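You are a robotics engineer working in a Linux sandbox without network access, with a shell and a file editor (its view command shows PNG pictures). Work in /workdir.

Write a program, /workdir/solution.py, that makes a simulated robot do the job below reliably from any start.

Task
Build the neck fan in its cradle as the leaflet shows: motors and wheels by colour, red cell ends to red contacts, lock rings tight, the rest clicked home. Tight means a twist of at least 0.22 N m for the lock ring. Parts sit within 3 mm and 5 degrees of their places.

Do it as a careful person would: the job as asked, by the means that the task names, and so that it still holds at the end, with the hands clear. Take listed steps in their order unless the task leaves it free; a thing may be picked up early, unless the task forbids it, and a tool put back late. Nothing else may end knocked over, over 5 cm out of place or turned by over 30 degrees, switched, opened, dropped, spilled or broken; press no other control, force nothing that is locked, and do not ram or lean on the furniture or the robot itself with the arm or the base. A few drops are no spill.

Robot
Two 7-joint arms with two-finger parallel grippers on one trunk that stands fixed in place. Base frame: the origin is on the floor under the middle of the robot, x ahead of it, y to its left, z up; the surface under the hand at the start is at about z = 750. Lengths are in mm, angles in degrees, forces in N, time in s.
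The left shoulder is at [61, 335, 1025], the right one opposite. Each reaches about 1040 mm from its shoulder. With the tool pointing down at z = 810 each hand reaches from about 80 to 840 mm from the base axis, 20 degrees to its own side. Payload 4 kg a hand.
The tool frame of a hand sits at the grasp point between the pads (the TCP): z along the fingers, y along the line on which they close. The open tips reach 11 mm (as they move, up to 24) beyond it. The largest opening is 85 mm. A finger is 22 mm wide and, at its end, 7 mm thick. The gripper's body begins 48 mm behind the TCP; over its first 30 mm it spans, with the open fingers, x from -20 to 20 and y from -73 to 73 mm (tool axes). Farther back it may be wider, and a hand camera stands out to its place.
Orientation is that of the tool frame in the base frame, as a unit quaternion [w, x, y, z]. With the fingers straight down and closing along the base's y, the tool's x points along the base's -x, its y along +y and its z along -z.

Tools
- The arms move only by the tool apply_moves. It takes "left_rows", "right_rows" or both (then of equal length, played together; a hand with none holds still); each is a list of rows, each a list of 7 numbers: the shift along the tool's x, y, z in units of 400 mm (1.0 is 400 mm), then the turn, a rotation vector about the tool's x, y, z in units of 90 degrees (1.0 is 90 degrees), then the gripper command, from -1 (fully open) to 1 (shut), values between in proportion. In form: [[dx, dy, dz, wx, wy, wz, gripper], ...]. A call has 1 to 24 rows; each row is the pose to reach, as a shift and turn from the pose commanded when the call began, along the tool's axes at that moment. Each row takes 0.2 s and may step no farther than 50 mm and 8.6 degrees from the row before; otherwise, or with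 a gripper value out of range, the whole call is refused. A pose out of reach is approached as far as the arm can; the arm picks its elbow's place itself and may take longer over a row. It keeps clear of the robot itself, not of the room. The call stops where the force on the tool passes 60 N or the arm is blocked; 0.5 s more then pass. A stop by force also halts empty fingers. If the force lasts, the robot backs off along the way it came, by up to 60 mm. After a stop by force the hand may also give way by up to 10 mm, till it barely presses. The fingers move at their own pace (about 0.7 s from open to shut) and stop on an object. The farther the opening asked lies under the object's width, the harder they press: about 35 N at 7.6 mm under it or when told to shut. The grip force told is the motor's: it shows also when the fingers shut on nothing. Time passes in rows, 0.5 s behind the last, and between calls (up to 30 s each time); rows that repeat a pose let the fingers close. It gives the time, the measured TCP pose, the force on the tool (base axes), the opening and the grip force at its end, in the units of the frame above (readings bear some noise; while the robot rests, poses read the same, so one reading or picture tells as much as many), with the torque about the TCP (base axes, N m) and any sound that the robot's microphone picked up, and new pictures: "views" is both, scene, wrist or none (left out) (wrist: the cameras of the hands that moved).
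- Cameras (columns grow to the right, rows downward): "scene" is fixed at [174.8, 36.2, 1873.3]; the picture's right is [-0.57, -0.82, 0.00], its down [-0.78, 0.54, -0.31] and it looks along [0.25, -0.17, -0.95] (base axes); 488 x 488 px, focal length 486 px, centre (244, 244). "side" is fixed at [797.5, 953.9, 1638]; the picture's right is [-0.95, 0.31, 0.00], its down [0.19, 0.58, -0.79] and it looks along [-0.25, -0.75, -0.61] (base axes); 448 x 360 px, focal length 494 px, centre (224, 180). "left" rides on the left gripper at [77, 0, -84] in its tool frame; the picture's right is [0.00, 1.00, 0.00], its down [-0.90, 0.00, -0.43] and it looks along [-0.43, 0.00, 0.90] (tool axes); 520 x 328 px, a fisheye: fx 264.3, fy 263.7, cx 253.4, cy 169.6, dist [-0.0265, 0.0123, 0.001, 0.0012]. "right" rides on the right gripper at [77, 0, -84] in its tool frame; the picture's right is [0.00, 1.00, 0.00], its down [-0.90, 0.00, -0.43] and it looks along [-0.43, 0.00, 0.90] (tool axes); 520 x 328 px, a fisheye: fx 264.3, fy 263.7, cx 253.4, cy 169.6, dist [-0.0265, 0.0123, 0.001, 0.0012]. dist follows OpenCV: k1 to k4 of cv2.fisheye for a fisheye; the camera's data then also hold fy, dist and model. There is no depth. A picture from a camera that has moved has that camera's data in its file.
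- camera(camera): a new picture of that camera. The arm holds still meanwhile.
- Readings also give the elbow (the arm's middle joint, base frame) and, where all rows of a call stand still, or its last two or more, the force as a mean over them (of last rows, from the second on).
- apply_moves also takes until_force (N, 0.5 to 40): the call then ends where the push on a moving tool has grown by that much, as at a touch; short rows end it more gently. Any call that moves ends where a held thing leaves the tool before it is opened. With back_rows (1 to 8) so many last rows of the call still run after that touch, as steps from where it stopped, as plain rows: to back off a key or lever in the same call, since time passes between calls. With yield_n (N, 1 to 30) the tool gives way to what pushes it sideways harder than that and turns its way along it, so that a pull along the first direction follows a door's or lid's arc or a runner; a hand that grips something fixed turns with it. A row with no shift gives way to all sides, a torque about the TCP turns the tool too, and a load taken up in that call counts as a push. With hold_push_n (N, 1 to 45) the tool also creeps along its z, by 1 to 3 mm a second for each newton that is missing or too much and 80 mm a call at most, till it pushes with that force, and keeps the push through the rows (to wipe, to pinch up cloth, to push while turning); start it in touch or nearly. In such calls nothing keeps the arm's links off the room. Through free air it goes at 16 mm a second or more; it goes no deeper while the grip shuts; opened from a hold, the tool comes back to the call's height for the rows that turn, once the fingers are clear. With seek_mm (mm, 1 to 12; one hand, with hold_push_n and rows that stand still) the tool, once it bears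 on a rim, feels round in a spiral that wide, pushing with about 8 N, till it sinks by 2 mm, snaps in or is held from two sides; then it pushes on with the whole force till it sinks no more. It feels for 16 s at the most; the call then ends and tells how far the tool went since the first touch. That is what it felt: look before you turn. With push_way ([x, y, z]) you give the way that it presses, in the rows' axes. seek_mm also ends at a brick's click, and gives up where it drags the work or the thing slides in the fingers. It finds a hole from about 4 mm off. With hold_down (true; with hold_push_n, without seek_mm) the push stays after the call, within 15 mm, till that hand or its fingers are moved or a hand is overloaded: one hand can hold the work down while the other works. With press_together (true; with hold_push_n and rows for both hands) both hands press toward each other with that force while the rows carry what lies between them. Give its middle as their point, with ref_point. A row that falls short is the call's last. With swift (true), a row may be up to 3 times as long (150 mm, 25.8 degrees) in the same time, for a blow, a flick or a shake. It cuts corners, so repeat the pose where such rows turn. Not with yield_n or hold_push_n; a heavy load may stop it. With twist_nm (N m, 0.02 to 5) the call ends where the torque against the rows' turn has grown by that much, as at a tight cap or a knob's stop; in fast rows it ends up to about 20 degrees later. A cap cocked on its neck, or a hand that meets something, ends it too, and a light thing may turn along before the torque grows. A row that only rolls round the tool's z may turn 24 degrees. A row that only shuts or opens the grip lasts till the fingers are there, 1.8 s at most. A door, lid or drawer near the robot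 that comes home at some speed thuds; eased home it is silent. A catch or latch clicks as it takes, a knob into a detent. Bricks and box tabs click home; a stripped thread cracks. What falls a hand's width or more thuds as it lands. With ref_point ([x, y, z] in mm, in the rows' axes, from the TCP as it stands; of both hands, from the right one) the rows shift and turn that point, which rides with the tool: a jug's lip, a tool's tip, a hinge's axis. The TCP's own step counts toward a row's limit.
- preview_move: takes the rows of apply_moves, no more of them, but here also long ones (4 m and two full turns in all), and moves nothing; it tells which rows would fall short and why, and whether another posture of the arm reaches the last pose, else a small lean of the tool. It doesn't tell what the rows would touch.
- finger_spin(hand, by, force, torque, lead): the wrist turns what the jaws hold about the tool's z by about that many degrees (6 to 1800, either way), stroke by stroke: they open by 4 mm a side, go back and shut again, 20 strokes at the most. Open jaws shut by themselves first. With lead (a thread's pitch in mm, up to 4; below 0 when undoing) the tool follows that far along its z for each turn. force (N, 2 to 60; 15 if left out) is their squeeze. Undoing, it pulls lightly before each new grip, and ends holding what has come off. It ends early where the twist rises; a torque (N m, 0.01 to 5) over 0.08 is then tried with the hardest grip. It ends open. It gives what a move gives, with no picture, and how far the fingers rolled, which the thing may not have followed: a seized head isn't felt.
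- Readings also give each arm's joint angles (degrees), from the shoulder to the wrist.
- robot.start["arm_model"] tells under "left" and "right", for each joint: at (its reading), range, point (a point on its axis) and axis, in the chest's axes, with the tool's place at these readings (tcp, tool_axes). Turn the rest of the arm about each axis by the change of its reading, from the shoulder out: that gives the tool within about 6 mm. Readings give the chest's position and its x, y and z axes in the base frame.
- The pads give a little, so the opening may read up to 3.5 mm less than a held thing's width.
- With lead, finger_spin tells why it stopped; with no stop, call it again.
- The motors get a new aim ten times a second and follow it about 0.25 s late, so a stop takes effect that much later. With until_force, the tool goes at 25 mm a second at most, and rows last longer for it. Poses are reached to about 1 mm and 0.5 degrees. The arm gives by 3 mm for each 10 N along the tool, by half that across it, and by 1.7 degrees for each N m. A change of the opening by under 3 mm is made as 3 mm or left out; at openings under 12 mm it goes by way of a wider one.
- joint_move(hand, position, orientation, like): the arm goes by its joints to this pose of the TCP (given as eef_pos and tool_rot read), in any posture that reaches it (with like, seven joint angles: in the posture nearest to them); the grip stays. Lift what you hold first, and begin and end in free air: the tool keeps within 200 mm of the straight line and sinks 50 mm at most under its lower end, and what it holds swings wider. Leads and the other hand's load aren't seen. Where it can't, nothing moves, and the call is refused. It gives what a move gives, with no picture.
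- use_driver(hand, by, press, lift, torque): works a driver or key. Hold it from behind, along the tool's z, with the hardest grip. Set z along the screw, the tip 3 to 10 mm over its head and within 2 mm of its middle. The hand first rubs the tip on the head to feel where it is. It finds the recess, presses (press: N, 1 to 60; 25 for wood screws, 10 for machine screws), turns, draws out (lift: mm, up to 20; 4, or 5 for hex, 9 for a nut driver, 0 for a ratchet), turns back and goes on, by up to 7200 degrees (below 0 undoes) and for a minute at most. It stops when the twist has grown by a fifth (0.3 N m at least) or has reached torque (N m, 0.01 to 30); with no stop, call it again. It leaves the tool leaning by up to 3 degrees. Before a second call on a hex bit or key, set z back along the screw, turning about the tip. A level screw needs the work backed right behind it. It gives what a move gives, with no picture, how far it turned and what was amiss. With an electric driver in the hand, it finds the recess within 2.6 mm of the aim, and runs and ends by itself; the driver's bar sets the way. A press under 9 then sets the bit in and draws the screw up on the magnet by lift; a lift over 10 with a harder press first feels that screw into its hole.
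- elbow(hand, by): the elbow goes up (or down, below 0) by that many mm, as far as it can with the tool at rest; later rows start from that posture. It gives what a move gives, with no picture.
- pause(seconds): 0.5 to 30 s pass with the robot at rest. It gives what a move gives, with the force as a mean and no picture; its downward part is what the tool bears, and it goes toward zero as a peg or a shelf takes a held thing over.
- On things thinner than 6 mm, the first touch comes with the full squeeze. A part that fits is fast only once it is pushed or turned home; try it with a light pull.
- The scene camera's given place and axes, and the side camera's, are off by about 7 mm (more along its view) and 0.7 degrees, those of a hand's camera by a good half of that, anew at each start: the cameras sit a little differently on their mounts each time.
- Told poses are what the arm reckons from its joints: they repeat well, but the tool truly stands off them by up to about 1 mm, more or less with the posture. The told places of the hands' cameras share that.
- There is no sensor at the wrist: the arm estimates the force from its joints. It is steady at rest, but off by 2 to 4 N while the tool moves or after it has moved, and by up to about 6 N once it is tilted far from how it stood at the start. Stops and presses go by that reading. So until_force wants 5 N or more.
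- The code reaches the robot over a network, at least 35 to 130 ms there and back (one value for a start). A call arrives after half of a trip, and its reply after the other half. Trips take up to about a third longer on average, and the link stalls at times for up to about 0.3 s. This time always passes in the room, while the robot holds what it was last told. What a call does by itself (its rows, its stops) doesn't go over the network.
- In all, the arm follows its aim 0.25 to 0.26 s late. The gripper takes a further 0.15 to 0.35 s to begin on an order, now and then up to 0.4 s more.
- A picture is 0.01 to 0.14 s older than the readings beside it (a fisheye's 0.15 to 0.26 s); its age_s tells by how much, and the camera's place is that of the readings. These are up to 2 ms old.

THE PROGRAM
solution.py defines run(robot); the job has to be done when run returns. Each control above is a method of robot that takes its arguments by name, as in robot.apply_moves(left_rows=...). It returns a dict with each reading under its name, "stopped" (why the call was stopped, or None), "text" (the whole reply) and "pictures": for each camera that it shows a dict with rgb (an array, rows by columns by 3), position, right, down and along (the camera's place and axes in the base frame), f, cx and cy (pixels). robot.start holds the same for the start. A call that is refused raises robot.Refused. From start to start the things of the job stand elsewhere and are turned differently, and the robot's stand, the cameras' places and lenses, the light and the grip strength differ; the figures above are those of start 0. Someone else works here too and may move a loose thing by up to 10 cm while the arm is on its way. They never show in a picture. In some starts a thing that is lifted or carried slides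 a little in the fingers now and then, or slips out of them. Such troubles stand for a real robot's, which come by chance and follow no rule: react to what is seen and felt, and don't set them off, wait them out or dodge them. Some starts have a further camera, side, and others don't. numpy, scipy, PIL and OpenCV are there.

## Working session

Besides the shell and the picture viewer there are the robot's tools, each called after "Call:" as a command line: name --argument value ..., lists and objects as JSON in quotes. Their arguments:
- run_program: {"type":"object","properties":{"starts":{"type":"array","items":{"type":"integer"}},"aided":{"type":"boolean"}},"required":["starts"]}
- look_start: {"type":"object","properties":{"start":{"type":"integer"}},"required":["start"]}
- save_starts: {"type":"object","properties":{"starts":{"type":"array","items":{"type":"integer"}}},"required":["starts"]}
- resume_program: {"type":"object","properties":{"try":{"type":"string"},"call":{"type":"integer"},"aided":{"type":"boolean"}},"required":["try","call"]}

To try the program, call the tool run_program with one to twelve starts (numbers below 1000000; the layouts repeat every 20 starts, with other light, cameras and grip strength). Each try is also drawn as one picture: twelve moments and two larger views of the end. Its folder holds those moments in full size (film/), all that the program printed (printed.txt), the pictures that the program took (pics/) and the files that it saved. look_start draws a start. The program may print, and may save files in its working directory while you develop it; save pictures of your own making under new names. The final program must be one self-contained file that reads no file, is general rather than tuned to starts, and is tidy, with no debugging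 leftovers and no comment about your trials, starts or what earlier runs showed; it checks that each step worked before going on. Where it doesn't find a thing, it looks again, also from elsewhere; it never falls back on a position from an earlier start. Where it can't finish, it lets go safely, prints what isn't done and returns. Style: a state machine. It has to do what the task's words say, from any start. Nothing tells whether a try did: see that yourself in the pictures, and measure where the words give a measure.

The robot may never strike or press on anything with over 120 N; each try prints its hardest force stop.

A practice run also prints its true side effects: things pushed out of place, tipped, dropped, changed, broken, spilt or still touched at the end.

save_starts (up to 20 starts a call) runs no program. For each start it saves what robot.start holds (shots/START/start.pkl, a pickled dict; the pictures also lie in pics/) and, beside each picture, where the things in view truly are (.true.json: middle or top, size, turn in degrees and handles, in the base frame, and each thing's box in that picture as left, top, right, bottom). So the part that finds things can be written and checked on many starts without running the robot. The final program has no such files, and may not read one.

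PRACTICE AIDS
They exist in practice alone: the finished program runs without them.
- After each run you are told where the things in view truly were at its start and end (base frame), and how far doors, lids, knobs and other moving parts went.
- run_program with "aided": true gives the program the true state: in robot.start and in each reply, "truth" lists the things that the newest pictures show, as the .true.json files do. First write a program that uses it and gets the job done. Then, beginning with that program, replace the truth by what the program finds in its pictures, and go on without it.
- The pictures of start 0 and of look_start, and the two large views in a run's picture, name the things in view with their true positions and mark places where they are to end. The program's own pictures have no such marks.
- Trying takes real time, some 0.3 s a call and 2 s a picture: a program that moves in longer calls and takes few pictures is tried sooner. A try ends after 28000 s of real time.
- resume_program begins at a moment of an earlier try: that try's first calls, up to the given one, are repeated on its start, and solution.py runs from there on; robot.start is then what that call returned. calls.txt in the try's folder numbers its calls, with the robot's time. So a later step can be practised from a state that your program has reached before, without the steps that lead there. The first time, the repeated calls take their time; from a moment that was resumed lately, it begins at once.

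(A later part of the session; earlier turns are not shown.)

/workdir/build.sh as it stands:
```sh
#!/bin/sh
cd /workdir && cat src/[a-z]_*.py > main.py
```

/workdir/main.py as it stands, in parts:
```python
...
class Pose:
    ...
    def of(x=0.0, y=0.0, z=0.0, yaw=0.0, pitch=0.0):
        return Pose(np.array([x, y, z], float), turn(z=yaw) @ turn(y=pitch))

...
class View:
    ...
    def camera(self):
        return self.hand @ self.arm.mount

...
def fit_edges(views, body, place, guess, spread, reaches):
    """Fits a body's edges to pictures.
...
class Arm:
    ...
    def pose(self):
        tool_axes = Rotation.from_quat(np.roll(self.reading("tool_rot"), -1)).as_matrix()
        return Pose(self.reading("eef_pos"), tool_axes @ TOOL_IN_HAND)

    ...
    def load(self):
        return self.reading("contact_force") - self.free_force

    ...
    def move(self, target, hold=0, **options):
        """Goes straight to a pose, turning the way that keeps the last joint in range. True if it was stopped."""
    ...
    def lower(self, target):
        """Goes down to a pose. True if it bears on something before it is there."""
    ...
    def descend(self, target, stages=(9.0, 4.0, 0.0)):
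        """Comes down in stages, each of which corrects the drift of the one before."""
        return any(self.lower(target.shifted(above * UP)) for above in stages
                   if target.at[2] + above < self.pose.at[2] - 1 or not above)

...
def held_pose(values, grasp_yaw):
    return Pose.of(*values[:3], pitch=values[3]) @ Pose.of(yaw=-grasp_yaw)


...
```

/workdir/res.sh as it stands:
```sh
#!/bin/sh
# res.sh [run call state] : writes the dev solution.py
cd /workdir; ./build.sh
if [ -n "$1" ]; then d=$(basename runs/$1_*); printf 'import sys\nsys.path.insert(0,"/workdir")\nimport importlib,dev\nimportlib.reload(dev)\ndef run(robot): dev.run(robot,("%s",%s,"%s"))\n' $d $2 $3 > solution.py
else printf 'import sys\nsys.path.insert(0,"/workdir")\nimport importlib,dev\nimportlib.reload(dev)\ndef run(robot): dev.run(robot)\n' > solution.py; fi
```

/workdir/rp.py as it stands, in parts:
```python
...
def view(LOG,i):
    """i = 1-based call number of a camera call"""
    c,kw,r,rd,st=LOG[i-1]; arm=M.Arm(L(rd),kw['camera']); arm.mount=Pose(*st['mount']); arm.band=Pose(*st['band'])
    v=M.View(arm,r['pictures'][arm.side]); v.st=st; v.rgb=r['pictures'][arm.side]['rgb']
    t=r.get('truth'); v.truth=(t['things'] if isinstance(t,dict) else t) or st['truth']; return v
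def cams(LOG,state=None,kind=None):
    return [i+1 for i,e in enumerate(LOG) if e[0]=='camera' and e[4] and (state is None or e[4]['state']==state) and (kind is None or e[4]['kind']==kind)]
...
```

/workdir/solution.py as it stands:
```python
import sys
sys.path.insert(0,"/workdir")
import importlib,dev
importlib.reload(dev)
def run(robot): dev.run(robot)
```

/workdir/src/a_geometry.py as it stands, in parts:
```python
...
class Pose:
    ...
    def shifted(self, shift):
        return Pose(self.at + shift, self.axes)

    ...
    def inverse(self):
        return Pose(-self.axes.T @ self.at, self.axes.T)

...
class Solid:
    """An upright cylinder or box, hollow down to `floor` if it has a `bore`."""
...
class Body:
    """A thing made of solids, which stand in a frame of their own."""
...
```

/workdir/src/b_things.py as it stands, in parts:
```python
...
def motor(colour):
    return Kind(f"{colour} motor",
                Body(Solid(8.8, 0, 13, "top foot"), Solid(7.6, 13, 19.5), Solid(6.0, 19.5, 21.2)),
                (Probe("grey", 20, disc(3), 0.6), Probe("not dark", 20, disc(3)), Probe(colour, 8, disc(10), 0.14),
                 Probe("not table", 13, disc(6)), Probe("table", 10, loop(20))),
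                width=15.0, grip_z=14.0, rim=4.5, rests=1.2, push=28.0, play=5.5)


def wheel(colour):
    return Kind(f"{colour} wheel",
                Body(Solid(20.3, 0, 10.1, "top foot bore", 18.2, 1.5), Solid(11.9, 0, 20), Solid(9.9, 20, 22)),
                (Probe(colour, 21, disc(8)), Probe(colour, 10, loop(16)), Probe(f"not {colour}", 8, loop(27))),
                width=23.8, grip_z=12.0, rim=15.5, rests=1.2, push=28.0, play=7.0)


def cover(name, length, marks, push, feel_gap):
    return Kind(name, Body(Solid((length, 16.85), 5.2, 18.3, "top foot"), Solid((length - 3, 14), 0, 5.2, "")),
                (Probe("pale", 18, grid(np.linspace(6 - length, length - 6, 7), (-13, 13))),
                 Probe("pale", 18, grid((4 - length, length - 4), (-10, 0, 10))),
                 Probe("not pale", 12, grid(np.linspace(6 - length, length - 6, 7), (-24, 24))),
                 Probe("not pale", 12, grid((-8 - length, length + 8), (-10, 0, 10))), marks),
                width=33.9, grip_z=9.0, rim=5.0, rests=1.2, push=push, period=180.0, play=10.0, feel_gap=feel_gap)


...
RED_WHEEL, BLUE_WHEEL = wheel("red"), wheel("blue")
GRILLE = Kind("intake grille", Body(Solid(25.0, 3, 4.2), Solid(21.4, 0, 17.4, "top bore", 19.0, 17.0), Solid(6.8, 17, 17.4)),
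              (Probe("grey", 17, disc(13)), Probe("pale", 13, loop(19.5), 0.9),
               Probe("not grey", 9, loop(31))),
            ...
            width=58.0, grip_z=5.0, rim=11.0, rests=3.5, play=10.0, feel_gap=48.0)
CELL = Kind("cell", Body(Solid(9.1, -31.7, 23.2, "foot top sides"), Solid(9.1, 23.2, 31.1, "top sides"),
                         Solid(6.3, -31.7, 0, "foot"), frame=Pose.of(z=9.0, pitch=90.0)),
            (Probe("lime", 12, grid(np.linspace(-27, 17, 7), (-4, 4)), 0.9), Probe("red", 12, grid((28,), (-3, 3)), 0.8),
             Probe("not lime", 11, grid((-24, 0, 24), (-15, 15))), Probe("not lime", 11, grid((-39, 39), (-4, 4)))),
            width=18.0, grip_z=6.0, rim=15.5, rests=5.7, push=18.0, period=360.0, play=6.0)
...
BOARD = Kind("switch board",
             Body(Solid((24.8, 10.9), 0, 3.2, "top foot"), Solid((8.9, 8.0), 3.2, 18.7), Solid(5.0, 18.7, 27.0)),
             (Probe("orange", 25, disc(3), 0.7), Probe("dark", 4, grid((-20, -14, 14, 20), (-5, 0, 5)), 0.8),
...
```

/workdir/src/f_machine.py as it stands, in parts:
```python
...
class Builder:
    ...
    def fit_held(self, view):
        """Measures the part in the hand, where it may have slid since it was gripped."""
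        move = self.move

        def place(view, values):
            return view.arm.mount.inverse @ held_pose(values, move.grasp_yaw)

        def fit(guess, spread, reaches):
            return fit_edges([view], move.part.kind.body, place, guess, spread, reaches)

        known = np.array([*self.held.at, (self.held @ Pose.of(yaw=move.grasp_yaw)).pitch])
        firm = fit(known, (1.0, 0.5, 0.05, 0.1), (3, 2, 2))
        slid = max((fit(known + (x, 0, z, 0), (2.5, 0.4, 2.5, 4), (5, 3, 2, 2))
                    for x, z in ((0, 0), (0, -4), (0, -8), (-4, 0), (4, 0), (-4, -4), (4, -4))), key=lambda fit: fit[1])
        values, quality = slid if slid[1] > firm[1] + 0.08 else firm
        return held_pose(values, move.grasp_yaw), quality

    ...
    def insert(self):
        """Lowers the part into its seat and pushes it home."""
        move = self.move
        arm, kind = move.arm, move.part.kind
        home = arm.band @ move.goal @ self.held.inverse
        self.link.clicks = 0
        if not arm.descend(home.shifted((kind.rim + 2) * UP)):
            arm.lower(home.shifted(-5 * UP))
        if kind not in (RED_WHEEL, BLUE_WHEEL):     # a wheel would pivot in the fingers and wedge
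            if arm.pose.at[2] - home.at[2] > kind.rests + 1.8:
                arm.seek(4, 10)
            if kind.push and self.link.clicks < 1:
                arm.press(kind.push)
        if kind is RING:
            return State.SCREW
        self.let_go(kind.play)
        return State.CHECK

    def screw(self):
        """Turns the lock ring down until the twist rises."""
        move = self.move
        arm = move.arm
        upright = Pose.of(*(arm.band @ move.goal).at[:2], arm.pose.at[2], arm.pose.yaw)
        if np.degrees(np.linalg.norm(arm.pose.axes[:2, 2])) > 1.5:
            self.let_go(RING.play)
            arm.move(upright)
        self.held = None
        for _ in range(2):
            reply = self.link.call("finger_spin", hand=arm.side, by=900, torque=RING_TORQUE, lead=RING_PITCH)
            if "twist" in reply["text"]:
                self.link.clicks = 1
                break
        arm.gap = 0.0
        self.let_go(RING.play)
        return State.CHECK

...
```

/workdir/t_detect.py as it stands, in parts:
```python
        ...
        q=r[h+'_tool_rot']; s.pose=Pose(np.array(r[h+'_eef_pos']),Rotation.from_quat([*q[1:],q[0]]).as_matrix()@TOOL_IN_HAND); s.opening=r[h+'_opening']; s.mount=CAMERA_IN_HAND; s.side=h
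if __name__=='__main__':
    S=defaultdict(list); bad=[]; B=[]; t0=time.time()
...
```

Call:
run_program --starts '[23,25,26,27,28,29]' --aided true

```text
start 23: the program ran to its end; ended at 655 s after 451 calls; force stops 0; side effects: none; picture: runs/021_start23/film.png
truly, at the start (base frame, mm): intake grille middle [752.0, -456.0, 759.0], turned -176.0 degrees; intake grille middle [633.0, 289.0, 759.0], turned 3.0 degrees; red motor middle [420.0, -304.0, 761.0], turned -119.0 degrees; blue motor middle [311.0, -16.0, 761.0], turned -74.0 degrees; red blower wheel middle [435.0, -367.0, 761.0], turned -19.0 degrees; blue blower wheel middle [324.0, 61.0, 761.0], turned -58.0 degrees; lock ring middle [482.0, -456.0, 758.0], turned 134.0 degrees; lock ring middle [529.0, 169.0, 758.0], turned 175.0 degrees; battery cell middle [571.0, -410.0, 761.0], turned -163.0 degrees; battery cell middle [471.0, 44.0, 759.0], turned 74.0 degrees; arm cover middle [770.0, -339.0, 759.0], turned 7.0 degrees; arm cover middle [336.0, -136.0, 759.0], turned -36.0 degrees; switch board middle [627.0, 156.0, 764.0], turned -77.0 degrees; switch cover middle [380.0, -482.0, 759.0], turned -162.0 degrees; cell rest middle [560.0, 65.0, 754.0], turned 0.0 degrees; cell rest middle [557.0, -362.0, 754.0], turned -23.0 degrees
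truly, at the end (base frame, mm): intake grille middle [618.0, -225.0, 792.0], turned -117.0 degrees; intake grille middle [482.0, -225.0, 792.0], turned -12.0 degrees; red motor middle [482.0, -225.0, 780.0], turned -77.0 degrees; blue motor middle [618.0, -225.0, 780.0], turned -75.0 degrees; red blower wheel middle [482.0, -225.0, 786.0], turned 26.0 degrees; blue blower wheel middle [618.0, -225.0, 786.0], turned -73.0 degrees; lock ring middle [618.0, -225.0, 787.0], turned -179.0 degrees; lock ring middle [482.0, -225.0, 787.0], turned 165.0 degrees; battery cell middle [618.0, -141.0, 772.0], turned 0.0 degrees; battery cell middle [482.0, -141.0, 772.0], turned 0.0 degrees; arm cover middle [618.0, -141.0, 776.0], turned -180.0 degrees; arm cover middle [482.0, -141.0, 776.0], turned 0.0 degrees; switch board middle [550.0, -21.0, 780.0], turned 0.0 degrees; switch cover middle [550.0, -21.0, 781.0], turned -180.0 degrees; cell rest middle [558.0, -362.0, 754.0], turned -23.0 degrees
The neck fan is built.

start 25: the program ran to its end; ended at 533 s after 350 calls; force stops 0; side effects: nf cell is still touched; picture: runs/021_start25/film.png
truly, at the start (base frame, mm): intake grille middle [287.0, -307.0, 759.0], turned -52.0 degrees; intake grille middle [366.0, 253.0, 759.0], turned -63.0 degrees; red motor middle [412.0, -271.0, 761.0], turned 55.0 degrees; blue motor middle [376.0, 186.0, 761.0], turned -110.0 degrees; red blower wheel middle [367.0, -176.0, 761.0], turned -96.0 degrees; blue blower wheel middle [514.0, 294.0, 761.0], turned -10.0 degrees; lock ring middle [540.0, -384.0, 758.0], turned 0.0 degrees; lock ring middle [544.0, 403.0, 758.0], turned 45.0 degrees; battery cell middle [620.0, -274.0, 759.0], turned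 -89.0 degrees; battery cell middle [633.0, 161.0, 759.0], turned 139.0 degrees; arm cover middle [689.0, -387.0, 759.0], turned 97.0 degrees; arm cover middle [354.0, 1.0, 759.0], turned -77.0 degrees; switch board middle [312.0, 358.0, 764.0], turned -68.0 degrees; switch cover middle [382.0, -443.0, 759.0], turned -82.0 degrees; cell rest middle [560.0, -215.0, 754.0], turned 0.0 degrees; neck band middle [550.0, -29.0, 772.0], turned 0.0 degrees
truly, at the end (base frame, mm): intake grille middle [628.0, -124.0, 802.0], turned 22.0 degrees; intake grille middle [492.0, -122.0, 802.0], turned -48.0 degrees; red motor middle [492.0, -122.0, 790.0], turned 83.0 degrees; blue motor middle [628.0, -125.0, 790.0], turned -96.0 degrees; red blower wheel middle [492.0, -122.0, 796.0], turned -82.0 degrees; blue blower wheel middle [628.0, -125.0, 796.0], turned -42.0 degrees; lock ring middle [628.0, -125.0, 797.0], turned 64.0 degrees; lock ring middle [492.0, -122.0, 797.0], turned 15.0 degrees; battery cell middle [337.0, -457.0, 988.0], turned -115.0 degrees; battery cell middle [633.0, 161.0, 759.0], turned 139.0 degrees; arm cover middle [689.0, -387.0, 759.0], turned 97.0 degrees; arm cover middle [354.0, 1.0, 759.0], turned -77.0 degrees; switch board middle [312.0, 358.0, 764.0], turned -68.0 degrees; switch cover middle [382.0, -443.0, 759.0], turned -82.0 degrees; cell rest middle [560.0, -215.0, 754.0], turned 0.0 degrees
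Not done: cell (red side), cell (blue side), arm cover (red side), arm cover (blue side), switch board (nape), switch cover (nape)

start 26: the program ran to its end; ended at 700 s after 479 calls; force stops 0; side effects: none; picture: runs/021_start26/film.png
truly, at the start (base frame, mm): intake grille middle [511.0, -466.0, 759.0], turned 84.0 degrees; intake grille middle [332.0, 24.0, 759.0], turned 64.0 degrees; red motor middle [414.0, -213.0, 761.0], turned -175.0 degrees; blue motor middle [397.0, 185.0, 761.0], turned -144.0 degrees; red blower wheel middle [317.0, -248.0, 761.0], turned -109.0 degrees; blue blower wheel middle [463.0, 148.0, 761.0], turned 111.0 degrees; lock ring middle [689.0, -348.0, 758.0], turned -121.0 degrees; lock ring middle [551.0, 314.0, 758.0], turned 158.0 degrees; battery cell middle [703.0, -264.0, 762.0], turned 96.0 degrees; battery cell middle [627.0, 168.0, 759.0], turned -75.0 degrees; arm cover middle [494.0, -335.0, 759.0], turned -89.0 degrees; arm cover middle [646.0, 347.0, 759.0], turned 33.0 degrees; switch board middle [429.0, 370.0, 764.0], turned -88.0 degrees; switch cover middle [346.0, -381.0, 759.0], turned 60.0 degrees; cell rest middle [560.0, 115.0, 754.0], turned 0.0 degrees; neck band middle [550.0, -79.0, 772.0], turned 0.0 degrees
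truly, at the end (base frame, mm): intake grille middle [618.0, -175.0, 792.0], turned 159.0 degrees; intake grille middle [481.0, -174.0, 792.0], turned 63.0 degrees; red motor middle [482.0, -175.0, 780.0], turned -146.0 degrees; blue motor middle [618.0, -175.0, 780.0], turned -144.0 degrees; red blower wheel middle [482.0, -175.0, 786.0], turned -79.0 degrees; blue blower wheel middle [618.0, -175.0, 786.0], turned 126.0 degrees; lock ring middle [618.0, -175.0, 787.0], turned -75.0 degrees; lock ring middle [482.0, -175.0, 787.0], turned 134.0 degrees; battery cell middle [618.0, -91.0, 772.0], turned 0.0 degrees; battery cell middle [482.0, -91.0, 772.0], turned -1.0 degrees; arm cover middle [618.0, -91.0, 776.0], turned 0.0 degrees; arm cover middle [482.0, -91.0, 776.0], turned 0.0 degrees; switch board middle [550.0, 29.0, 780.0], turned 180.0 degrees; switch cover middle [550.0, 29.0, 781.0], turned 0.0 degrees
The neck fan is built.

start 27: the program ran to its end; ended at 703 s after 471 calls; force stops 0; side effects: none; picture: runs/021_start27/film.png
truly, at the start (base frame, mm): intake grille middle [792.0, -417.0, 759.0], turned -23.0 degrees; intake grille middle [365.0, -78.0, 759.0], turned 89.0 degrees; red motor middle [410.0, -226.0, 761.0], turned -79.0 degrees; blue motor middle [441.0, 79.0, 761.0], turned 112.0 degrees; red blower wheel middle [454.0, -381.0, 761.0], turned -84.0 degrees; blue blower wheel middle [359.0, 85.0, 761.0], turned 175.0 degrees; lock ring middle [551.0, -417.0, 758.0], turned 90.0 degrees; lock ring middle [546.0, 204.0, 758.0], turned -85.0 degrees; battery cell middle [655.0, -321.0, 759.0], turned -52.0 degrees; battery cell middle [499.0, 78.0, 759.0], turned 177.0 degrees; arm cover middle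 [430.0, -595.0, 759.0], turned 98.0 degrees; arm cover middle [434.0, 255.0, 759.0], turned 133.0 degrees; switch board middle [328.0, 293.0, 764.0], turned -94.0 degrees; switch cover middle [379.0, -367.0, 759.0], turned 69.0 degrees; cell rest middle [560.0, 65.0, 754.0], turned 0.0 degrees; cell rest middle [560.0, -315.0, 754.0], turned 0.0 degrees
truly, at the end (base frame, mm): intake grille middle [618.0, -224.0, 792.0], turned -67.0 degrees; intake grille middle [482.0, -225.0, 792.0], turned 88.0 degrees; blue motor middle [618.0, -225.0, 780.0], turned 36.0 degrees; red blower wheel middle [482.0, -225.0, 786.0], turned -24.0 degrees; blue blower wheel middle [618.0, -225.0, 786.0], turned 85.0 degrees; lock ring middle [482.0, -225.0, 787.0], turned 136.0 degrees; lock ring middle [618.0, -225.0, 787.0], turned -173.0 degrees; battery cell middle [482.0, -141.0, 772.0], turned 0.0 degrees; battery cell middle [618.0, -141.0, 772.0], turned 0.0 degrees; arm cover middle [618.0, -141.0, 776.0], turned -180.0 degrees; arm cover middle [482.0, -141.0, 776.0], turned 0.0 degrees; switch board middle [549.0, -21.0, 780.0], turned 0.0 degrees; switch cover middle [549.0, -21.0, 781.0], turned 0.0 degrees; cell rest middle [560.0, -315.0, 754.0], turned 0.0 degrees
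The neck fan is built.

start 28: the program ran to its end; ended at 505 s after 311 calls; force stops 0; side effects: nf cell is still touched; picture: runs/021_start28/film.png
truly, at the start (base frame, mm): intake grille middle [315.0, -342.0, 759.0], turned -98.0 degrees; intake grille middle [662.0, 164.0, 759.0], turned 88.0 degrees; red motor middle [424.0, -185.0, 761.0], turned -97.0 degrees; blue motor middle [371.0, 84.0, 761.0], turned 132.0 degrees; red blower wheel middle [335.0, -209.0, 761.0], turned -148.0 degrees; blue blower wheel middle [539.0, 235.0, 761.0], turned -96.0 degrees; lock ring middle [496.0, -382.0, 758.0], turned 70.0 degrees; lock ring middle [602.0, 411.0, 758.0], turned 45.0 degrees; battery cell middle [597.0, -225.0, 763.0], turned -95.0 degrees; battery cell middle [567.0, 150.0, 763.0], turned -88.0 degrees; arm cover middle [718.0, -286.0, 759.0], turned -22.0 degrees; arm cover middle [351.0, 422.0, 759.0], turned -100.0 degrees; switch board middle [647.0, 276.0, 764.0], turned 155.0 degrees; switch cover middle [499.0, -470.0, 759.0], turned -137.0 degrees; cell rest middle [597.0, -225.0, 754.0], turned -5.0 degrees; neck band middle [550.0, -29.0, 772.0], turned 0.0 degrees
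truly, at the end (base frame, mm): intake grille middle [624.0, -127.0, 802.0], turned -41.0 degrees; intake grille middle [489.0, -120.0, 802.0], turned 24.0 degrees; blue motor middle [624.0, -127.0, 790.0], turned 130.0 degrees; red blower wheel middle [488.0, -120.0, 796.0], turned -137.0 degrees; blue blower wheel middle [624.0, -127.0, 796.0], turned -85.0 degrees; lock ring middle [624.0, -127.0, 797.0], turned 126.0 degrees; lock ring middle [488.0, -120.0, 797.0], turned 16.0 degrees; battery cell middle [340.0, -459.0, 984.0], turned -115.0 degrees; battery cell middle [567.0, 150.0, 763.0], turned -88.0 degrees; arm cover middle [718.0, -286.0, 759.0], turned -22.0 degrees; arm cover middle [351.0, 422.0, 759.0], turned -100.0 degrees; switch board middle [647.0, 276.0, 764.0], turned 155.0 degrees; switch cover middle [499.0, -470.0, 759.0], turned -137.0 degrees; cell rest middle [597.0, -224.0, 754.0], turned -5.0 degrees
Not done: cell (red side), cell (blue side), arm cover (red side), arm cover (blue side), switch board (nape), switch cover (nape)

start 29: the program ran to its end; ended at 690 s after 471 calls; force stops 0; side effects: none; picture: runs/021_start29/film.png
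truly, at the start (base frame, mm): intake grille middle [364.0, -389.0, 759.0], turned -14.0 degrees; intake grille middle [380.0, 315.0, 759.0], turned -98.0 degrees; red motor middle [350.0, -238.0, 761.0], turned -89.0 degrees; blue motor middle [425.0, 156.0, 761.0], turned -24.0 degrees; red blower wheel middle [546.0, -292.0, 761.0], turned -63.0 degrees; blue blower wheel middle [397.0, 219.0, 761.0], turned 71.0 degrees; lock ring middle [720.0, -426.0, 758.0], turned -2.0 degrees; lock ring middle [557.0, 343.0, 758.0], turned 12.0 degrees; battery cell middle [631.0, -275.0, 759.0], turned 154.0 degrees; battery cell middle [552.0, 235.0, 759.0], turned -139.0 degrees; arm cover middle [346.0, -37.0, 759.0], turned -53.0 degrees; arm cover middle [630.0, 264.0, 759.0], turned -6.0 degrees; switch board middle [262.0, 43.0, 764.0], turned -98.0 degrees; switch cover middle [497.0, -427.0, 759.0], turned 136.0 degrees; cell rest middle [560.0, 165.0, 754.0], turned 0.0 degrees; cell rest middle [560.0, -215.0, 754.0], turned 0.0 degrees
truly, at the end (base frame, mm): intake grille middle [619.0, -124.0, 792.0], turned 64.0 degrees; intake grille middle [482.0, -126.0, 792.0], turned -98.0 degrees; red motor middle [482.0, -125.0, 780.0], turned -58.0 degrees; blue motor middle [618.0, -125.0, 780.0], turned -22.0 degrees; red blower wheel middle [482.0, -125.0, 786.0], turned -16.0 degrees; blue blower wheel middle [618.0, -125.0, 786.0], turned 69.0 degrees; lock ring middle [618.0, -125.0, 787.0], turned 58.0 degrees; lock ring middle [482.0, -125.0, 787.0], turned -2.0 degrees; battery cell middle [482.0, -41.0, 772.0], turned 0.0 degrees; battery cell middle [618.0, -41.0, 772.0], turned 0.0 degrees; arm cover middle [618.0, -41.0, 776.0], turned 0.0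 degrees; arm cover middle [482.0, -41.0, 776.0], turned 0.0 degrees; switch board middle [549.0, 79.0, 780.0], turned 0.0 degrees; switch cover middle [549.0, 79.0, 781.0], turned -180.0 degrees; cell rest middle [560.0, -215.0, 754.0], turned 0.0 degrees
The neck fan is built.
```

```bash
cd /workdir && python summ.py 021 | cut -c1-160
```

```text
## 021_start23 The neck fan is built. cpu 14.50
 = cell (blue side) right cost 2.62 from [570, -409, 750, 107]
    held fit moved [0.39, 0.11, -2.14] q 0.85 TRUE moved [0.6, 0.5, -2.2] tilt 5
## 021_start25 Not done: cell (red side), cell (blue side), arm cover (red side), arm cover (blue side),  cpu 15.53
 = RELAY blue wheel left cost 1.88 from [515, 295, 750, -0]
    search #148 t=179
 = RELAY blue wheel left cost 1.88 from [463, 317, 750, -0]
    set_down #162 t=198
 = intake grille (red side) left cost 1.43 from [367, 255, 750, -0]
    held fit moved [1.64, -0.2, -2.18] q 0.87 TRUE moved [-0.4, -0.2, 0.8] tilt 0
    stir 3.50
 = intake grille (blue side) right cost 3.59 from [287, -306, 750, -0]
    held fit moved [1.78, 0.1, -2.89] q 0.72 TRUE moved [-0.4, 0.3, -0.3] tilt 0
    stir 3.50
 = cell (blue side) right cost 2.58 from [620, -272, 750, 180]
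    #348 heard: pop
    take_out #348 t=528
## 021_start26 The neck fan is built. cpu 15.76
 = blue wheel (blue side) right cost 1.88 from [464, 149, 750, -0]
    stir 3.50
## 021_start27 The neck fan is built. cpu 16.53
 = intake grille (red side) right cost 0.52 from [365, -78, 750, -0]
    search #172 t=216
## 021_start28 Not done: cell (red side), cell (blue side), arm cover (red side), arm cover (blue side),  cpu 12.72
 = cell (blue side) right cost 1.80 from [596, -225, 750, 177]
    #309 heard: pop
    take_out #309 t=500
## 021_start29 The neck fan is built. cpu 16.19
 = intake grille (blue side) right cost 1.29 from [364, -389, 750, -0]
    held fit moved [-1.74, -0.13, 2.02] q 0.78 TRUE moved [-1.5, -0.5, 0.4] tilt 0
    touch [0.39, -0.34, 4.0] SEEK [1.7, 2.2, -3.1] stopped in row 3 (right hand): it sank and bears agai
```

```bash
cd /workdir && for s in 25 28; do awk '/==  cell/{f=1} f' runs/021_start$s/trace.txt | grep -v 'fit 1' | cut -c1-150; done; cat > calls.py <<'E'
import sys,pickle,glob
d=glob.glob('/workdir/runs/'+sys.argv[1]+'*')[0]; s,L=pickle.load(open(d+'/log.pkl','rb')); base=int(sys.argv[4]) if len(sys.argv)>4 else 0
for i in range(int(sys.argv[2]),int(sys.argv[3])+1):
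    c,kw,r,rd=L[i-1-base][:4]; side='left' if 'left_rows' in kw or 'left' in (kw.get('hand'),kw.get('camera')) else 'right'
    print(i,c[:6],side[0],*[f"{k[:5]}={len(v) if isinstance(v,list) else v}" for k,v in kw.items() if k not in('views','hand','camera')],rd[side+'_eef_pos'],'o',rd[side+'_opening'],'g',rd[side+'_grip_force'],'F',rd[side+'_contact_force'],(r.get('stopped') or '')[:45],*[l for l in r['text'].split('\n') if l.startswith('heard')])
E
python calls.py 021_start25 336 350 | cut -c1-190
```

```text
==  cell (blue side) right cost 2.58 from [620.0, -272.0, 750.0, 180.0] gy 0.00 goal [68.0, -12.0, 5.0, -90.0, -0.0]
inspect #316 t=496
  fit 2 [620.5, -273.97, 750.0, -179.56, 0.0] q 0.81 TRUE [620.0, -274.0, 759.0] y-89.0 t0 z[750.0, 768.0]
grasp #320 t=500
    descended err [0.1, -0.43, -0.09]
  opening 18.00 held [-0.01, 0.0, -30.1, -0.0, -0.0]
carry #323 t=504
align #325 t=508
  held fit moved [-0.35, 0.21, -0.0] q 0.81 TRUE moved [0.8, 0.2, -0.6] tilt 1
  band [549.66, -28.98, 0.19] 
insert #326 t=508
    descended err [-0.18, -0.28, -0.3]
    touch [0.27, 0.06, 2.8]
     #340 heard: snap
    pushed [0.39, 0.3, 0.5] load [-5.1, -3.2, 21.7] clicks 1
check #343 t=524
     #348 heard: pop
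take_out #348 t=528
finish #348 t=528
cpu 15.53
==  cell (blue side) right cost 1.80 from [596.0, -225.0, 750.0, 177.0] gy 0.00 goal [68.0, -12.0, 5.0, -90.0, -0.0]
inspect #274 t=456
  fit 2 [597.71, -224.26, 754.0, 174.57, -0.0] q 0.89 TRUE [597.0, -225.0, 763.0] y-95.0 t0 z[754.0, 772.0]
grasp #281 t=468
    descended err [-0.01, 0.76, -0.49]
  opening 17.90 held [-0.28, 0.0, -30.3, -0.0, 0.35]
carry #284 t=472
align #286 t=477
  held fit moved [-0.0, 0.0, -0.0] q 0.82 TRUE moved [1.3, -0.2, -0.8] tilt 1
  band [549.35, -28.65, 0.34] 
insert #287 t=477
    descended err [0.08, 0.54, 0.2]
    touch [0.55, 0.35, 2.4]
     #300 heard: snap
    pushed [0.62, 0.56, 0.9] load [-3.6, -1.6, 16.7] clicks 1
check #304 t=494
     #309 heard: pop
take_out #309 t=500
finish #309 t=500
cpu 12.72
336 apply_ r right=1 [617.8, -40.9, 795.9] o 18.0 g 35.4 F [-1.0, -1.0, 8.3] 
337 apply_ r right=1 [617.8, -40.9, 795.7] o 18.0 g 35.6 F [-2.6, -2.0, 12.5] 
338 apply_ r right=1 [617.8, -40.9, 795.5] o 18.0 g 35.9 F [-3.7, -2.6, 15.3] 
339 apply_ r right=1 [617.7, -40.8, 795.0] o 18.0 g 35.3 F [-5.0, -2.3, 18.0] 
340 apply_ r right=1 [617.7, -40.8, 793.6] o 18.0 g 36.1 F [-5.7, -3.8, 22.2]  heard: snap
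341 apply_ r right=1 [617.7, -40.8, 793.4] o 18.0 g 35.6 F [-1.2, -0.9, 10.0] 
342 apply_ r right=1 [617.4, -41.0, 793.4] o 18.0 g 35.8 F [1.6, 0.8, 3.8] 
343 apply_ r right=1 [616.7, -40.9, 792.7] o 26.6 g 0.1 F [1.9, 2.9, 2.3] 
344 apply_ r right=1 [613.6, -41.8, 818.0] o 23.8 g 0.1 F [-3.8, -0.7, -1.2] 
345 apply_ r right=1 [614.9, -41.7, 819.2] o 18.0 g 35.5 F [-3.1, -0.7, 0.6] 
346 apply_ r right=1 [615.6, -41.3, 815.8] o 18.0 g 36.2 F [-6.9, -2.5, 1.3] 
347 apply_ r right=1 until=7.0 [618.5, -40.2, 801.7] o 18.0 g 35.5 F [-7.2, -0.5, 3.7] 
348 apply_ r right=2 [620.2, -40.1, 861.8] o 18.0 g 35.5 F [0.9, -2.0, 2.5]  heard: pop
349 apply_ r right=1 [620.9, -40.5, 890.2] o 18.0 g 35.8 F [-0.3, -0.4, 1.4] 
350 apply_ r right=15 [336.6, -457.0, 1010.3] o 18.0 g 35.6 F [-0.6, -1.2, 1.4] 
```

```bash
cd /workdir
cat > optm.py <<'E'
"""optimise part dimensions on logged views"""
from rp import *
from dataclasses import replace
def data(kind,pat='021_*'):
    D=[]
    for d in sorted(glob.glob('/workdir/runs/'+pat)):
        s,LOG=pickle.load(open(d+'/log.pkl','rb'))
        for a in cams(LOG,'align'):
            if not LOG[a-1][4]['kind'].endswith(kind): continue
            I=[i for i in cams(LOG,'inspect') if i<a][-2:]
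            V=[view(LOG,i) for i in I+[a]]
            for v in V: v.colours=None
            D.append(V)
        del LOG
    return D
def fits(body,V,per,loose=False):
    st=V[2].st; p=Pose(*st['pose']); h=Pose(*st['held']); gy=st['gy']
    r1=M.fit_edges(V[:2],body,lambda v,x:v.camera.inverse@Pose.of(*x),[*p.at,p.yaw,p.pitch],[4,4,3 if loose else .01,6 if per else .01,.01],(3,2,2))
    k=np.array([*h.at,(h@Pose.of(yaw=gy)).pitch])
    r2=M.fit_edges(V[2:],body,lambda v,x:v.arm.mount.inverse@M.held_pose(x,gy),k,(2.5,.4,2.5,4) if loose else (1,.5,.05,.1),(3,2,2))
    return r1[0]-[*p.at,p.yaw,p.pitch],r1[1],r2[0]-k,r2[1]
def report(body,D,per):
    for loose in (False,True):
        R=[fits(body,V,per,loose) for V in D]
        print('  loose' if loose else '  firm ','table q %.2f dz %.1f+-%.1f'%(np.mean([r[1] for r in R]),np.mean([r[0][2] for r in R]),np.std([r[0][2] for r in R])),'held q %.2f'%np.mean([r[3] for r in R]),'mean',np.mean([r[2] for r in R],0),'sd',np.std([r[2] for r in R],0))
def optimise(kind,make,p,per=0):
    D=data(kind); p=np.array(p,float); print(kind,len(D)); report(make(*p),D,per)
    sc=lambda p:np.mean([[r[1],r[3]] for r in (fits(make(*p),V,per) for V in D)]); best=sc(p)
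    for st in (.4,.2):
        for k in range(len(p)):
            for sg in (1,-1):
                for n in range(4):
                    q=p.copy(); q[k]+=sg*st; s=sc(q)
                    if s>best+.001: p,best=q,s
                    else: break
                if n: break
    print('  ->',p); report(make(*p),D,per)
S,B=M.Solid,M.Body
if __name__=='__main__':
  for k in sys.argv[1:]:
    if k=='grille': optimise(k,lambda a,b,c,d,e,f:B(S(a,3,b),S(c,0,d,'top bore',e,d-.4),S(f,d-.4,d)),(25,4.2,21.4,17.4,19,6.8))
    if k=='motor': optimise(k,lambda a,b,c,d,e,f,g:B(S(a,g,b,'top foot sides'),S(c,b,d,'top sides'),S(e,d,f)),(8.8,13,7.6,19.5,6,21.2,0))
    if k=='wheel': optimise(k,lambda a,b,c,d,e,f,g,h:B(S(a,h,b,'top foot bore',c,1.5),S(d,0,e),S(f,e,g)),(20.3,10.1,18.2,11.9,20,9.9,22,0))
    if k=='ring': optimise(k,lambda a,b,c,d:B(S(a,d,b,'top foot bore',c)),(28.9,15.3,21.9,0))
    if k=='cell': optimise(k,lambda R,n,st,r:B(S(R,n,st,"foot top sides"),S(R,st,-.6-n,"top sides"),S(r,n,0,"foot"),frame=Pose.of(z=9.0,pitch=90.0)),(9.1,-31.7,23.2,6.3),1)
    if k=='arm cover': optimise(k,lambda a,b,c,d:B(S((a,b),c,d,'top foot'),S((a-3,14),0,c,'')),(45.6,16.85,5.2,18.3),1)
    if k=='switch cover': optimise(k,lambda a,b,c,d:B(S((a,b),c,d,'top foot'),S((a-3,14),0,c,'')),(33.8,16.85,5.2,18.3),1)
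    if k=='board': optimise(k,lambda a,b,c,d,e,f,g,h:B(S((a,b),0,c,'top foot'),S((d,e),c,f),S(g,f,h)),(24.8,10.9,3.2,8.9,8,18.7,5,27),1)
E
(OMP_NUM_THREADS=1 python optm.py grille ring cell "switch cover" > /tmp/o1 2>&1 &  OMP_NUM_THREADS=1 python optm.py motor wheel "arm cover" board > /tmp/o2 2>&1; wait); cat /tmp/o1 /tmp/o2 | cut -c1-150 | tail -50
```

```text
grille 12
  firm  table q 0.94 dz -0.0+-0.0 held q 0.71 mean [-0.26 -0.05  0.   -0.  ] sd [0.27 0.14 0.   0.01]
  loose table q 0.94 dz -0.1+-0.2 held q 0.75 mean [-0.54  0.01  0.34  0.36] sd [1.17 0.12 1.34 0.99]
  -> [25.4  4.  21.4 17.4 19.   6.4]
  firm  table q 0.93 dz -0.0+-0.0 held q 0.77 mean [-0.13  0.01 -0.   -0.  ] sd [0.28 0.15 0.   0.01]
  loose table q 0.93 dz -0.2+-0.2 held q 0.78 mean [-0.04  0.01 -0.11 -0.13] sd [0.45 0.13 0.33 0.24]
ring 12
  firm  table q 0.86 dz -0.0+-0.0 held q 0.65 mean [ 0.06 -0.    0.01 -0.01] sd [0.22 0.18 0.   0.01]
  loose table q 0.86 dz -0.0+-0.2 held q 0.66 mean [-0.34  0.    0.51  0.2 ] sd [0.36 0.17 0.34 0.41]
  -> [28.9 15.3 21.9  0. ]
  firm  table q 0.86 dz -0.0+-0.0 held q 0.65 mean [ 0.06 -0.    0.01 -0.01] sd [0.22 0.18 0.   0.01]
  loose table q 0.86 dz -0.0+-0.2 held q 0.66 mean [-0.34  0.    0.51  0.2 ] sd [0.36 0.17 0.34 0.41]
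cell 10
  firm  table q 0.83 dz -0.0+-0.0 held q 0.81 mean [-0.37  0.04  0.   -0.01] sd [0.24 0.08 0.   0.01]
  loose table q 0.83 dz -0.1+-0.3 held q 0.84 mean [-0.17  0.06 -0.16 -0.56] sd [0.54 0.09 0.62 1.11]
  -> [  9.1 -31.9  22.8   6.3]
  firm  table q 0.84 dz -0.0+-0.0 held q 0.84 mean [-0.17  0.04  0.   -0.  ] sd [0.24 0.09 0.   0.01]
  loose table q 0.85 dz -0.2+-0.2 held q 0.86 mean [ 0.02  0.05 -0.23 -0.43] sd [0.36 0.08 0.35 0.78]
switch cover 4
  firm  table q 0.97 dz 0.0+-0.0 held q 0.78 mean [-0.05 -0.03  0.   -0.01] sd [0.31 0.14 0.   0.02]
  loose table q 0.97 dz 0.1+-0.2 held q 0.78 mean [-0.41  0.01  0.54  0.25] sd [0.58 0.09 0.28 0.45]
  -> [33.8  16.85  5.   18.3 ]
  firm  table q 0.97 dz 0.0+-0.0 held q 0.78 mean [ 0.   -0.03  0.   -0.01] sd [0.34 0.14 0.   0.02]
  loose table q 0.97 dz 0.1+-0.2 held q 0.78 mean [-0.3   0.    0.44  0.2 ] sd [0.56 0.09 0.26 0.49]
motor 12
  firm  table q 0.69 dz -0.0+-0.0 held q 0.84 mean [-0.    0.08 -0.   -0.  ] sd [0.31 0.1  0.   0.  ]
  loose table q 0.70 dz -0.7+-0.6 held q 0.86 mean [ 0.52  0.06 -0.73 -0.14] sd [0.3  0.08 0.44 0.37]
  -> [ 8.8 13.   7.6 18.9  6.  20.8  0. ]
  firm  table q 0.71 dz -0.0+-0.0 held q 0.85 mean [0.19 0.06 0.   0.  ] sd [0.32 0.11 0.   0.  ]
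  loose table q 0.72 dz -0.3+-0.6 held q 0.86 mean [0.01 0.05 0.17 0.26] sd [0.31 0.08 0.48 0.39]
wheel 12
  firm  table q 0.78 dz -0.0+-0.0 held q 0.79 mean [-0.2   0.06  0.    0.01] sd [0.23 0.13 0.   0.  ]
  loose table q 0.80 dz -0.6+-0.4 held q 0.82 mean [-0.74  0.09  0.58  0.82] sd [0.31 0.12 0.45 0.16]
  -> [20.5  9.7 17.8 11.9 19.8  9.9 22.2  0. ]
  firm  table q 0.79 dz -0.0+-0.0 held q 0.87 mean [-0.05  0.11  0.    0.01] sd [0.21 0.13 0.   0.  ]
  loose table q 0.80 dz -0.4+-0.4 held q 0.88 mean [-0.3   0.11  0.22  0.5 ] sd [0.31 0.11 0.43 0.17]
arm cover 8
  firm  table q 0.95 dz -0.0+-0.0 held q 0.74 mean [ 0.01  0.05  0.   -0.01] sd [0.4  0.16 0.   0.01]
  loose table q 0.96 dz -0.2+-0.4 held q 0.78 mean [ 0.1   0.04 -0.14 -0.09] sd [0.27 0.16 0.42 0.58]
  -> [45.6  16.85  4.2  17.9 ]
  firm  table q 0.97 dz 0.0+-0.0 held q 0.76 mean [ 0.25  0.05  0.   -0.01] sd [0.4  0.17 0.   0.01]
  loose table q 0.97 dz 0.2+-0.4 held q 0.80 mean [ 0.31  0.04  0.19 -0.32] sd [0.31 0.17 0.4  0.51]
board 4
  firm  table q 0.85 dz 0.0+-0.0 held q 0.69 mean [ 0.06  0.04  0.   -0.  ] sd [0.17 0.1  0.   0.  ]
  loose table q 0.85 dz 0.1+-0.3 held q 0.69 mean [ 0.28 -0.   -0.08 -0.84] sd [0.31 0.07 0.42 1.23]
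  -> [25.  11.1  2.6  8.7  7.6 19.1  5.2 25.8]
  firm  table q 0.88 dz 0.0+-0.0 held q 0.80 mean [ 0.35  0.05 -0.   -0.  ] sd [0.15 0.12 0.   0.  ]
  loose table q 0.89 dz 0.1+-0.4 held q 0.81 mean [ 0.52  0.05 -0.23 -0.19] sd [0.06 0.12 0.12 0.13]
```

```bash
cd /workdir && grep -h -A9 '==  cell' runs/021*/trace.txt | grep 'held fit\|==  cell' | sed 's/cost.*gy/gy/; s/goal.*//' | paste - - | cut -c1-150; python - <<'E'
s=open('/workdir/src/b_things.py').read()
def rep(a,b):
    global s
    assert a in s,a
    s=s.replace(a,b)
rep('Body(Solid(8.8, 0, 13, "top foot"), Solid(7.6, 13, 19.5), Solid(6.0, 19.5, 21.2))','Body(Solid(8.8, 0, 13, "top foot sides"), Solid(7.6, 13, 18.9, "top sides"), Solid(6.0, 18.9, 20.8))')
rep('Body(Solid(20.3, 0, 10.1, "top foot bore", 18.2, 1.5), Solid(11.9, 0, 20), Solid(9.9, 20, 22))','Body(Solid(20.5, 0, 9.7, "top foot bore", 17.8, 1.5), Solid(11.9, 0, 19.8), Solid(9.9, 19.8, 22))')
rep('Solid((length, 16.85), 5.2, 18.3, "top foot"), Solid((length - 3, 14), 0, 5.2, "")','Solid((length, 16.85), 4.7, 18.2, "top foot"), Solid((length - 3, 14), 0, 4.7, "")')
rep('Body(Solid(25.0, 3, 4.2), Solid(21.4, 0, 17.4, "top bore", 19.0, 17.0), Solid(6.8, 17, 17.4))','\n              Body(Solid(25.3, 3, 4), Solid(21.4, 0, 17.4, "top bore", 19.0, 17.0), Solid(6.4, 17, 17.4))')
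rep('"intake grille", \n','"intake grille",\n')
rep('Solid(9.1, -31.7, 23.2, "foot top sides"), Solid(9.1, 23.2, 31.1, "top sides")','Solid(9.1, -32.1, 22.6, "foot top sides"), Solid(9.1, 22.6, 31.1, "top sides")')
rep('Solid(6.3, -31.7, 0','Solid(6.3, -32.1, 0')
rep('Solid((24.8, 10.9), 0, 3.2, "top foot"), Solid((8.9, 8.0), 3.2, 18.7), Solid(5.0, 18.7, 27.0)','Solid((25.0, 11.1), 0, 2.6, "top foot"), Solid((8.7, 7.7), 2.6, 19.0), Solid(5.2, 19.0, 26.0)')
open('/workdir/src/b_things.py','w').write(s)
s=open('/workdir/src/f_machine.py').read()
rep('''        if not arm.descend(home.shifted((kind.rim + 2) * UP)):
            arm.lower(home.shifted(-5 * UP))
        if kind not in (RED_WHEEL, BLUE_WHEEL):     # a wheel would pivot in the fingers and wedge
''','''        touched = arm.descend(home.shifted((kind.rim + 2) * UP))
        if kind is CELL:
            self.lay_in(arm, home)
        elif not touched:
            arm.lower(home.shifted(-5 * UP))
        if kind not in (RED_WHEEL, BLUE_WHEEL, CELL):   # pressed in the grip, these would wedge
''')
rep('''    def screw(self):''','''    def lay_in(self, arm, home):
        """Tries a cell at several places between its contacts. The fingers stay over the tray's walls."""
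        for along in (0.0, 1.2, -1.2, 2.4, -2.4, 3.6, -3.6):
            aim = home @ Pose.of(x=along)
            if along:
                arm.move(aim.shifted((arm.pose.at[2] + 3 - aim.at[2]) * UP), hold=1)
            arm.lower(aim.shifted(4 * UP))
            if arm.pose.at[2] - home.at[2] < CELL.rests + 2:
                return

    def screw(self):''')
rep("values, quality = slid if slid[1] > firm[1] + 0.08 else firm","values, quality = slid if slid[1] > firm[1] + 0.05 else firm")
open('/workdir/src/f_machine.py','w').write(s)
E
./res.sh; python -c "import main"
```

```text
==  cell (blue side) right gy 0.00 	==  cell (red side) left gy 180.00 
==  cell (blue side) right gy 0.00 	==  cell (blue side) right gy 180.00 
==  cell (red side) left gy 0.00 	==  cell (red side) right gy 0.00 
==  cell (blue side) right gy 180.00 	==  cell (blue side) right gy 0.00 
==  cell (red side) right gy 0.00 	==  cell (blue side) left gy 0.00 
```

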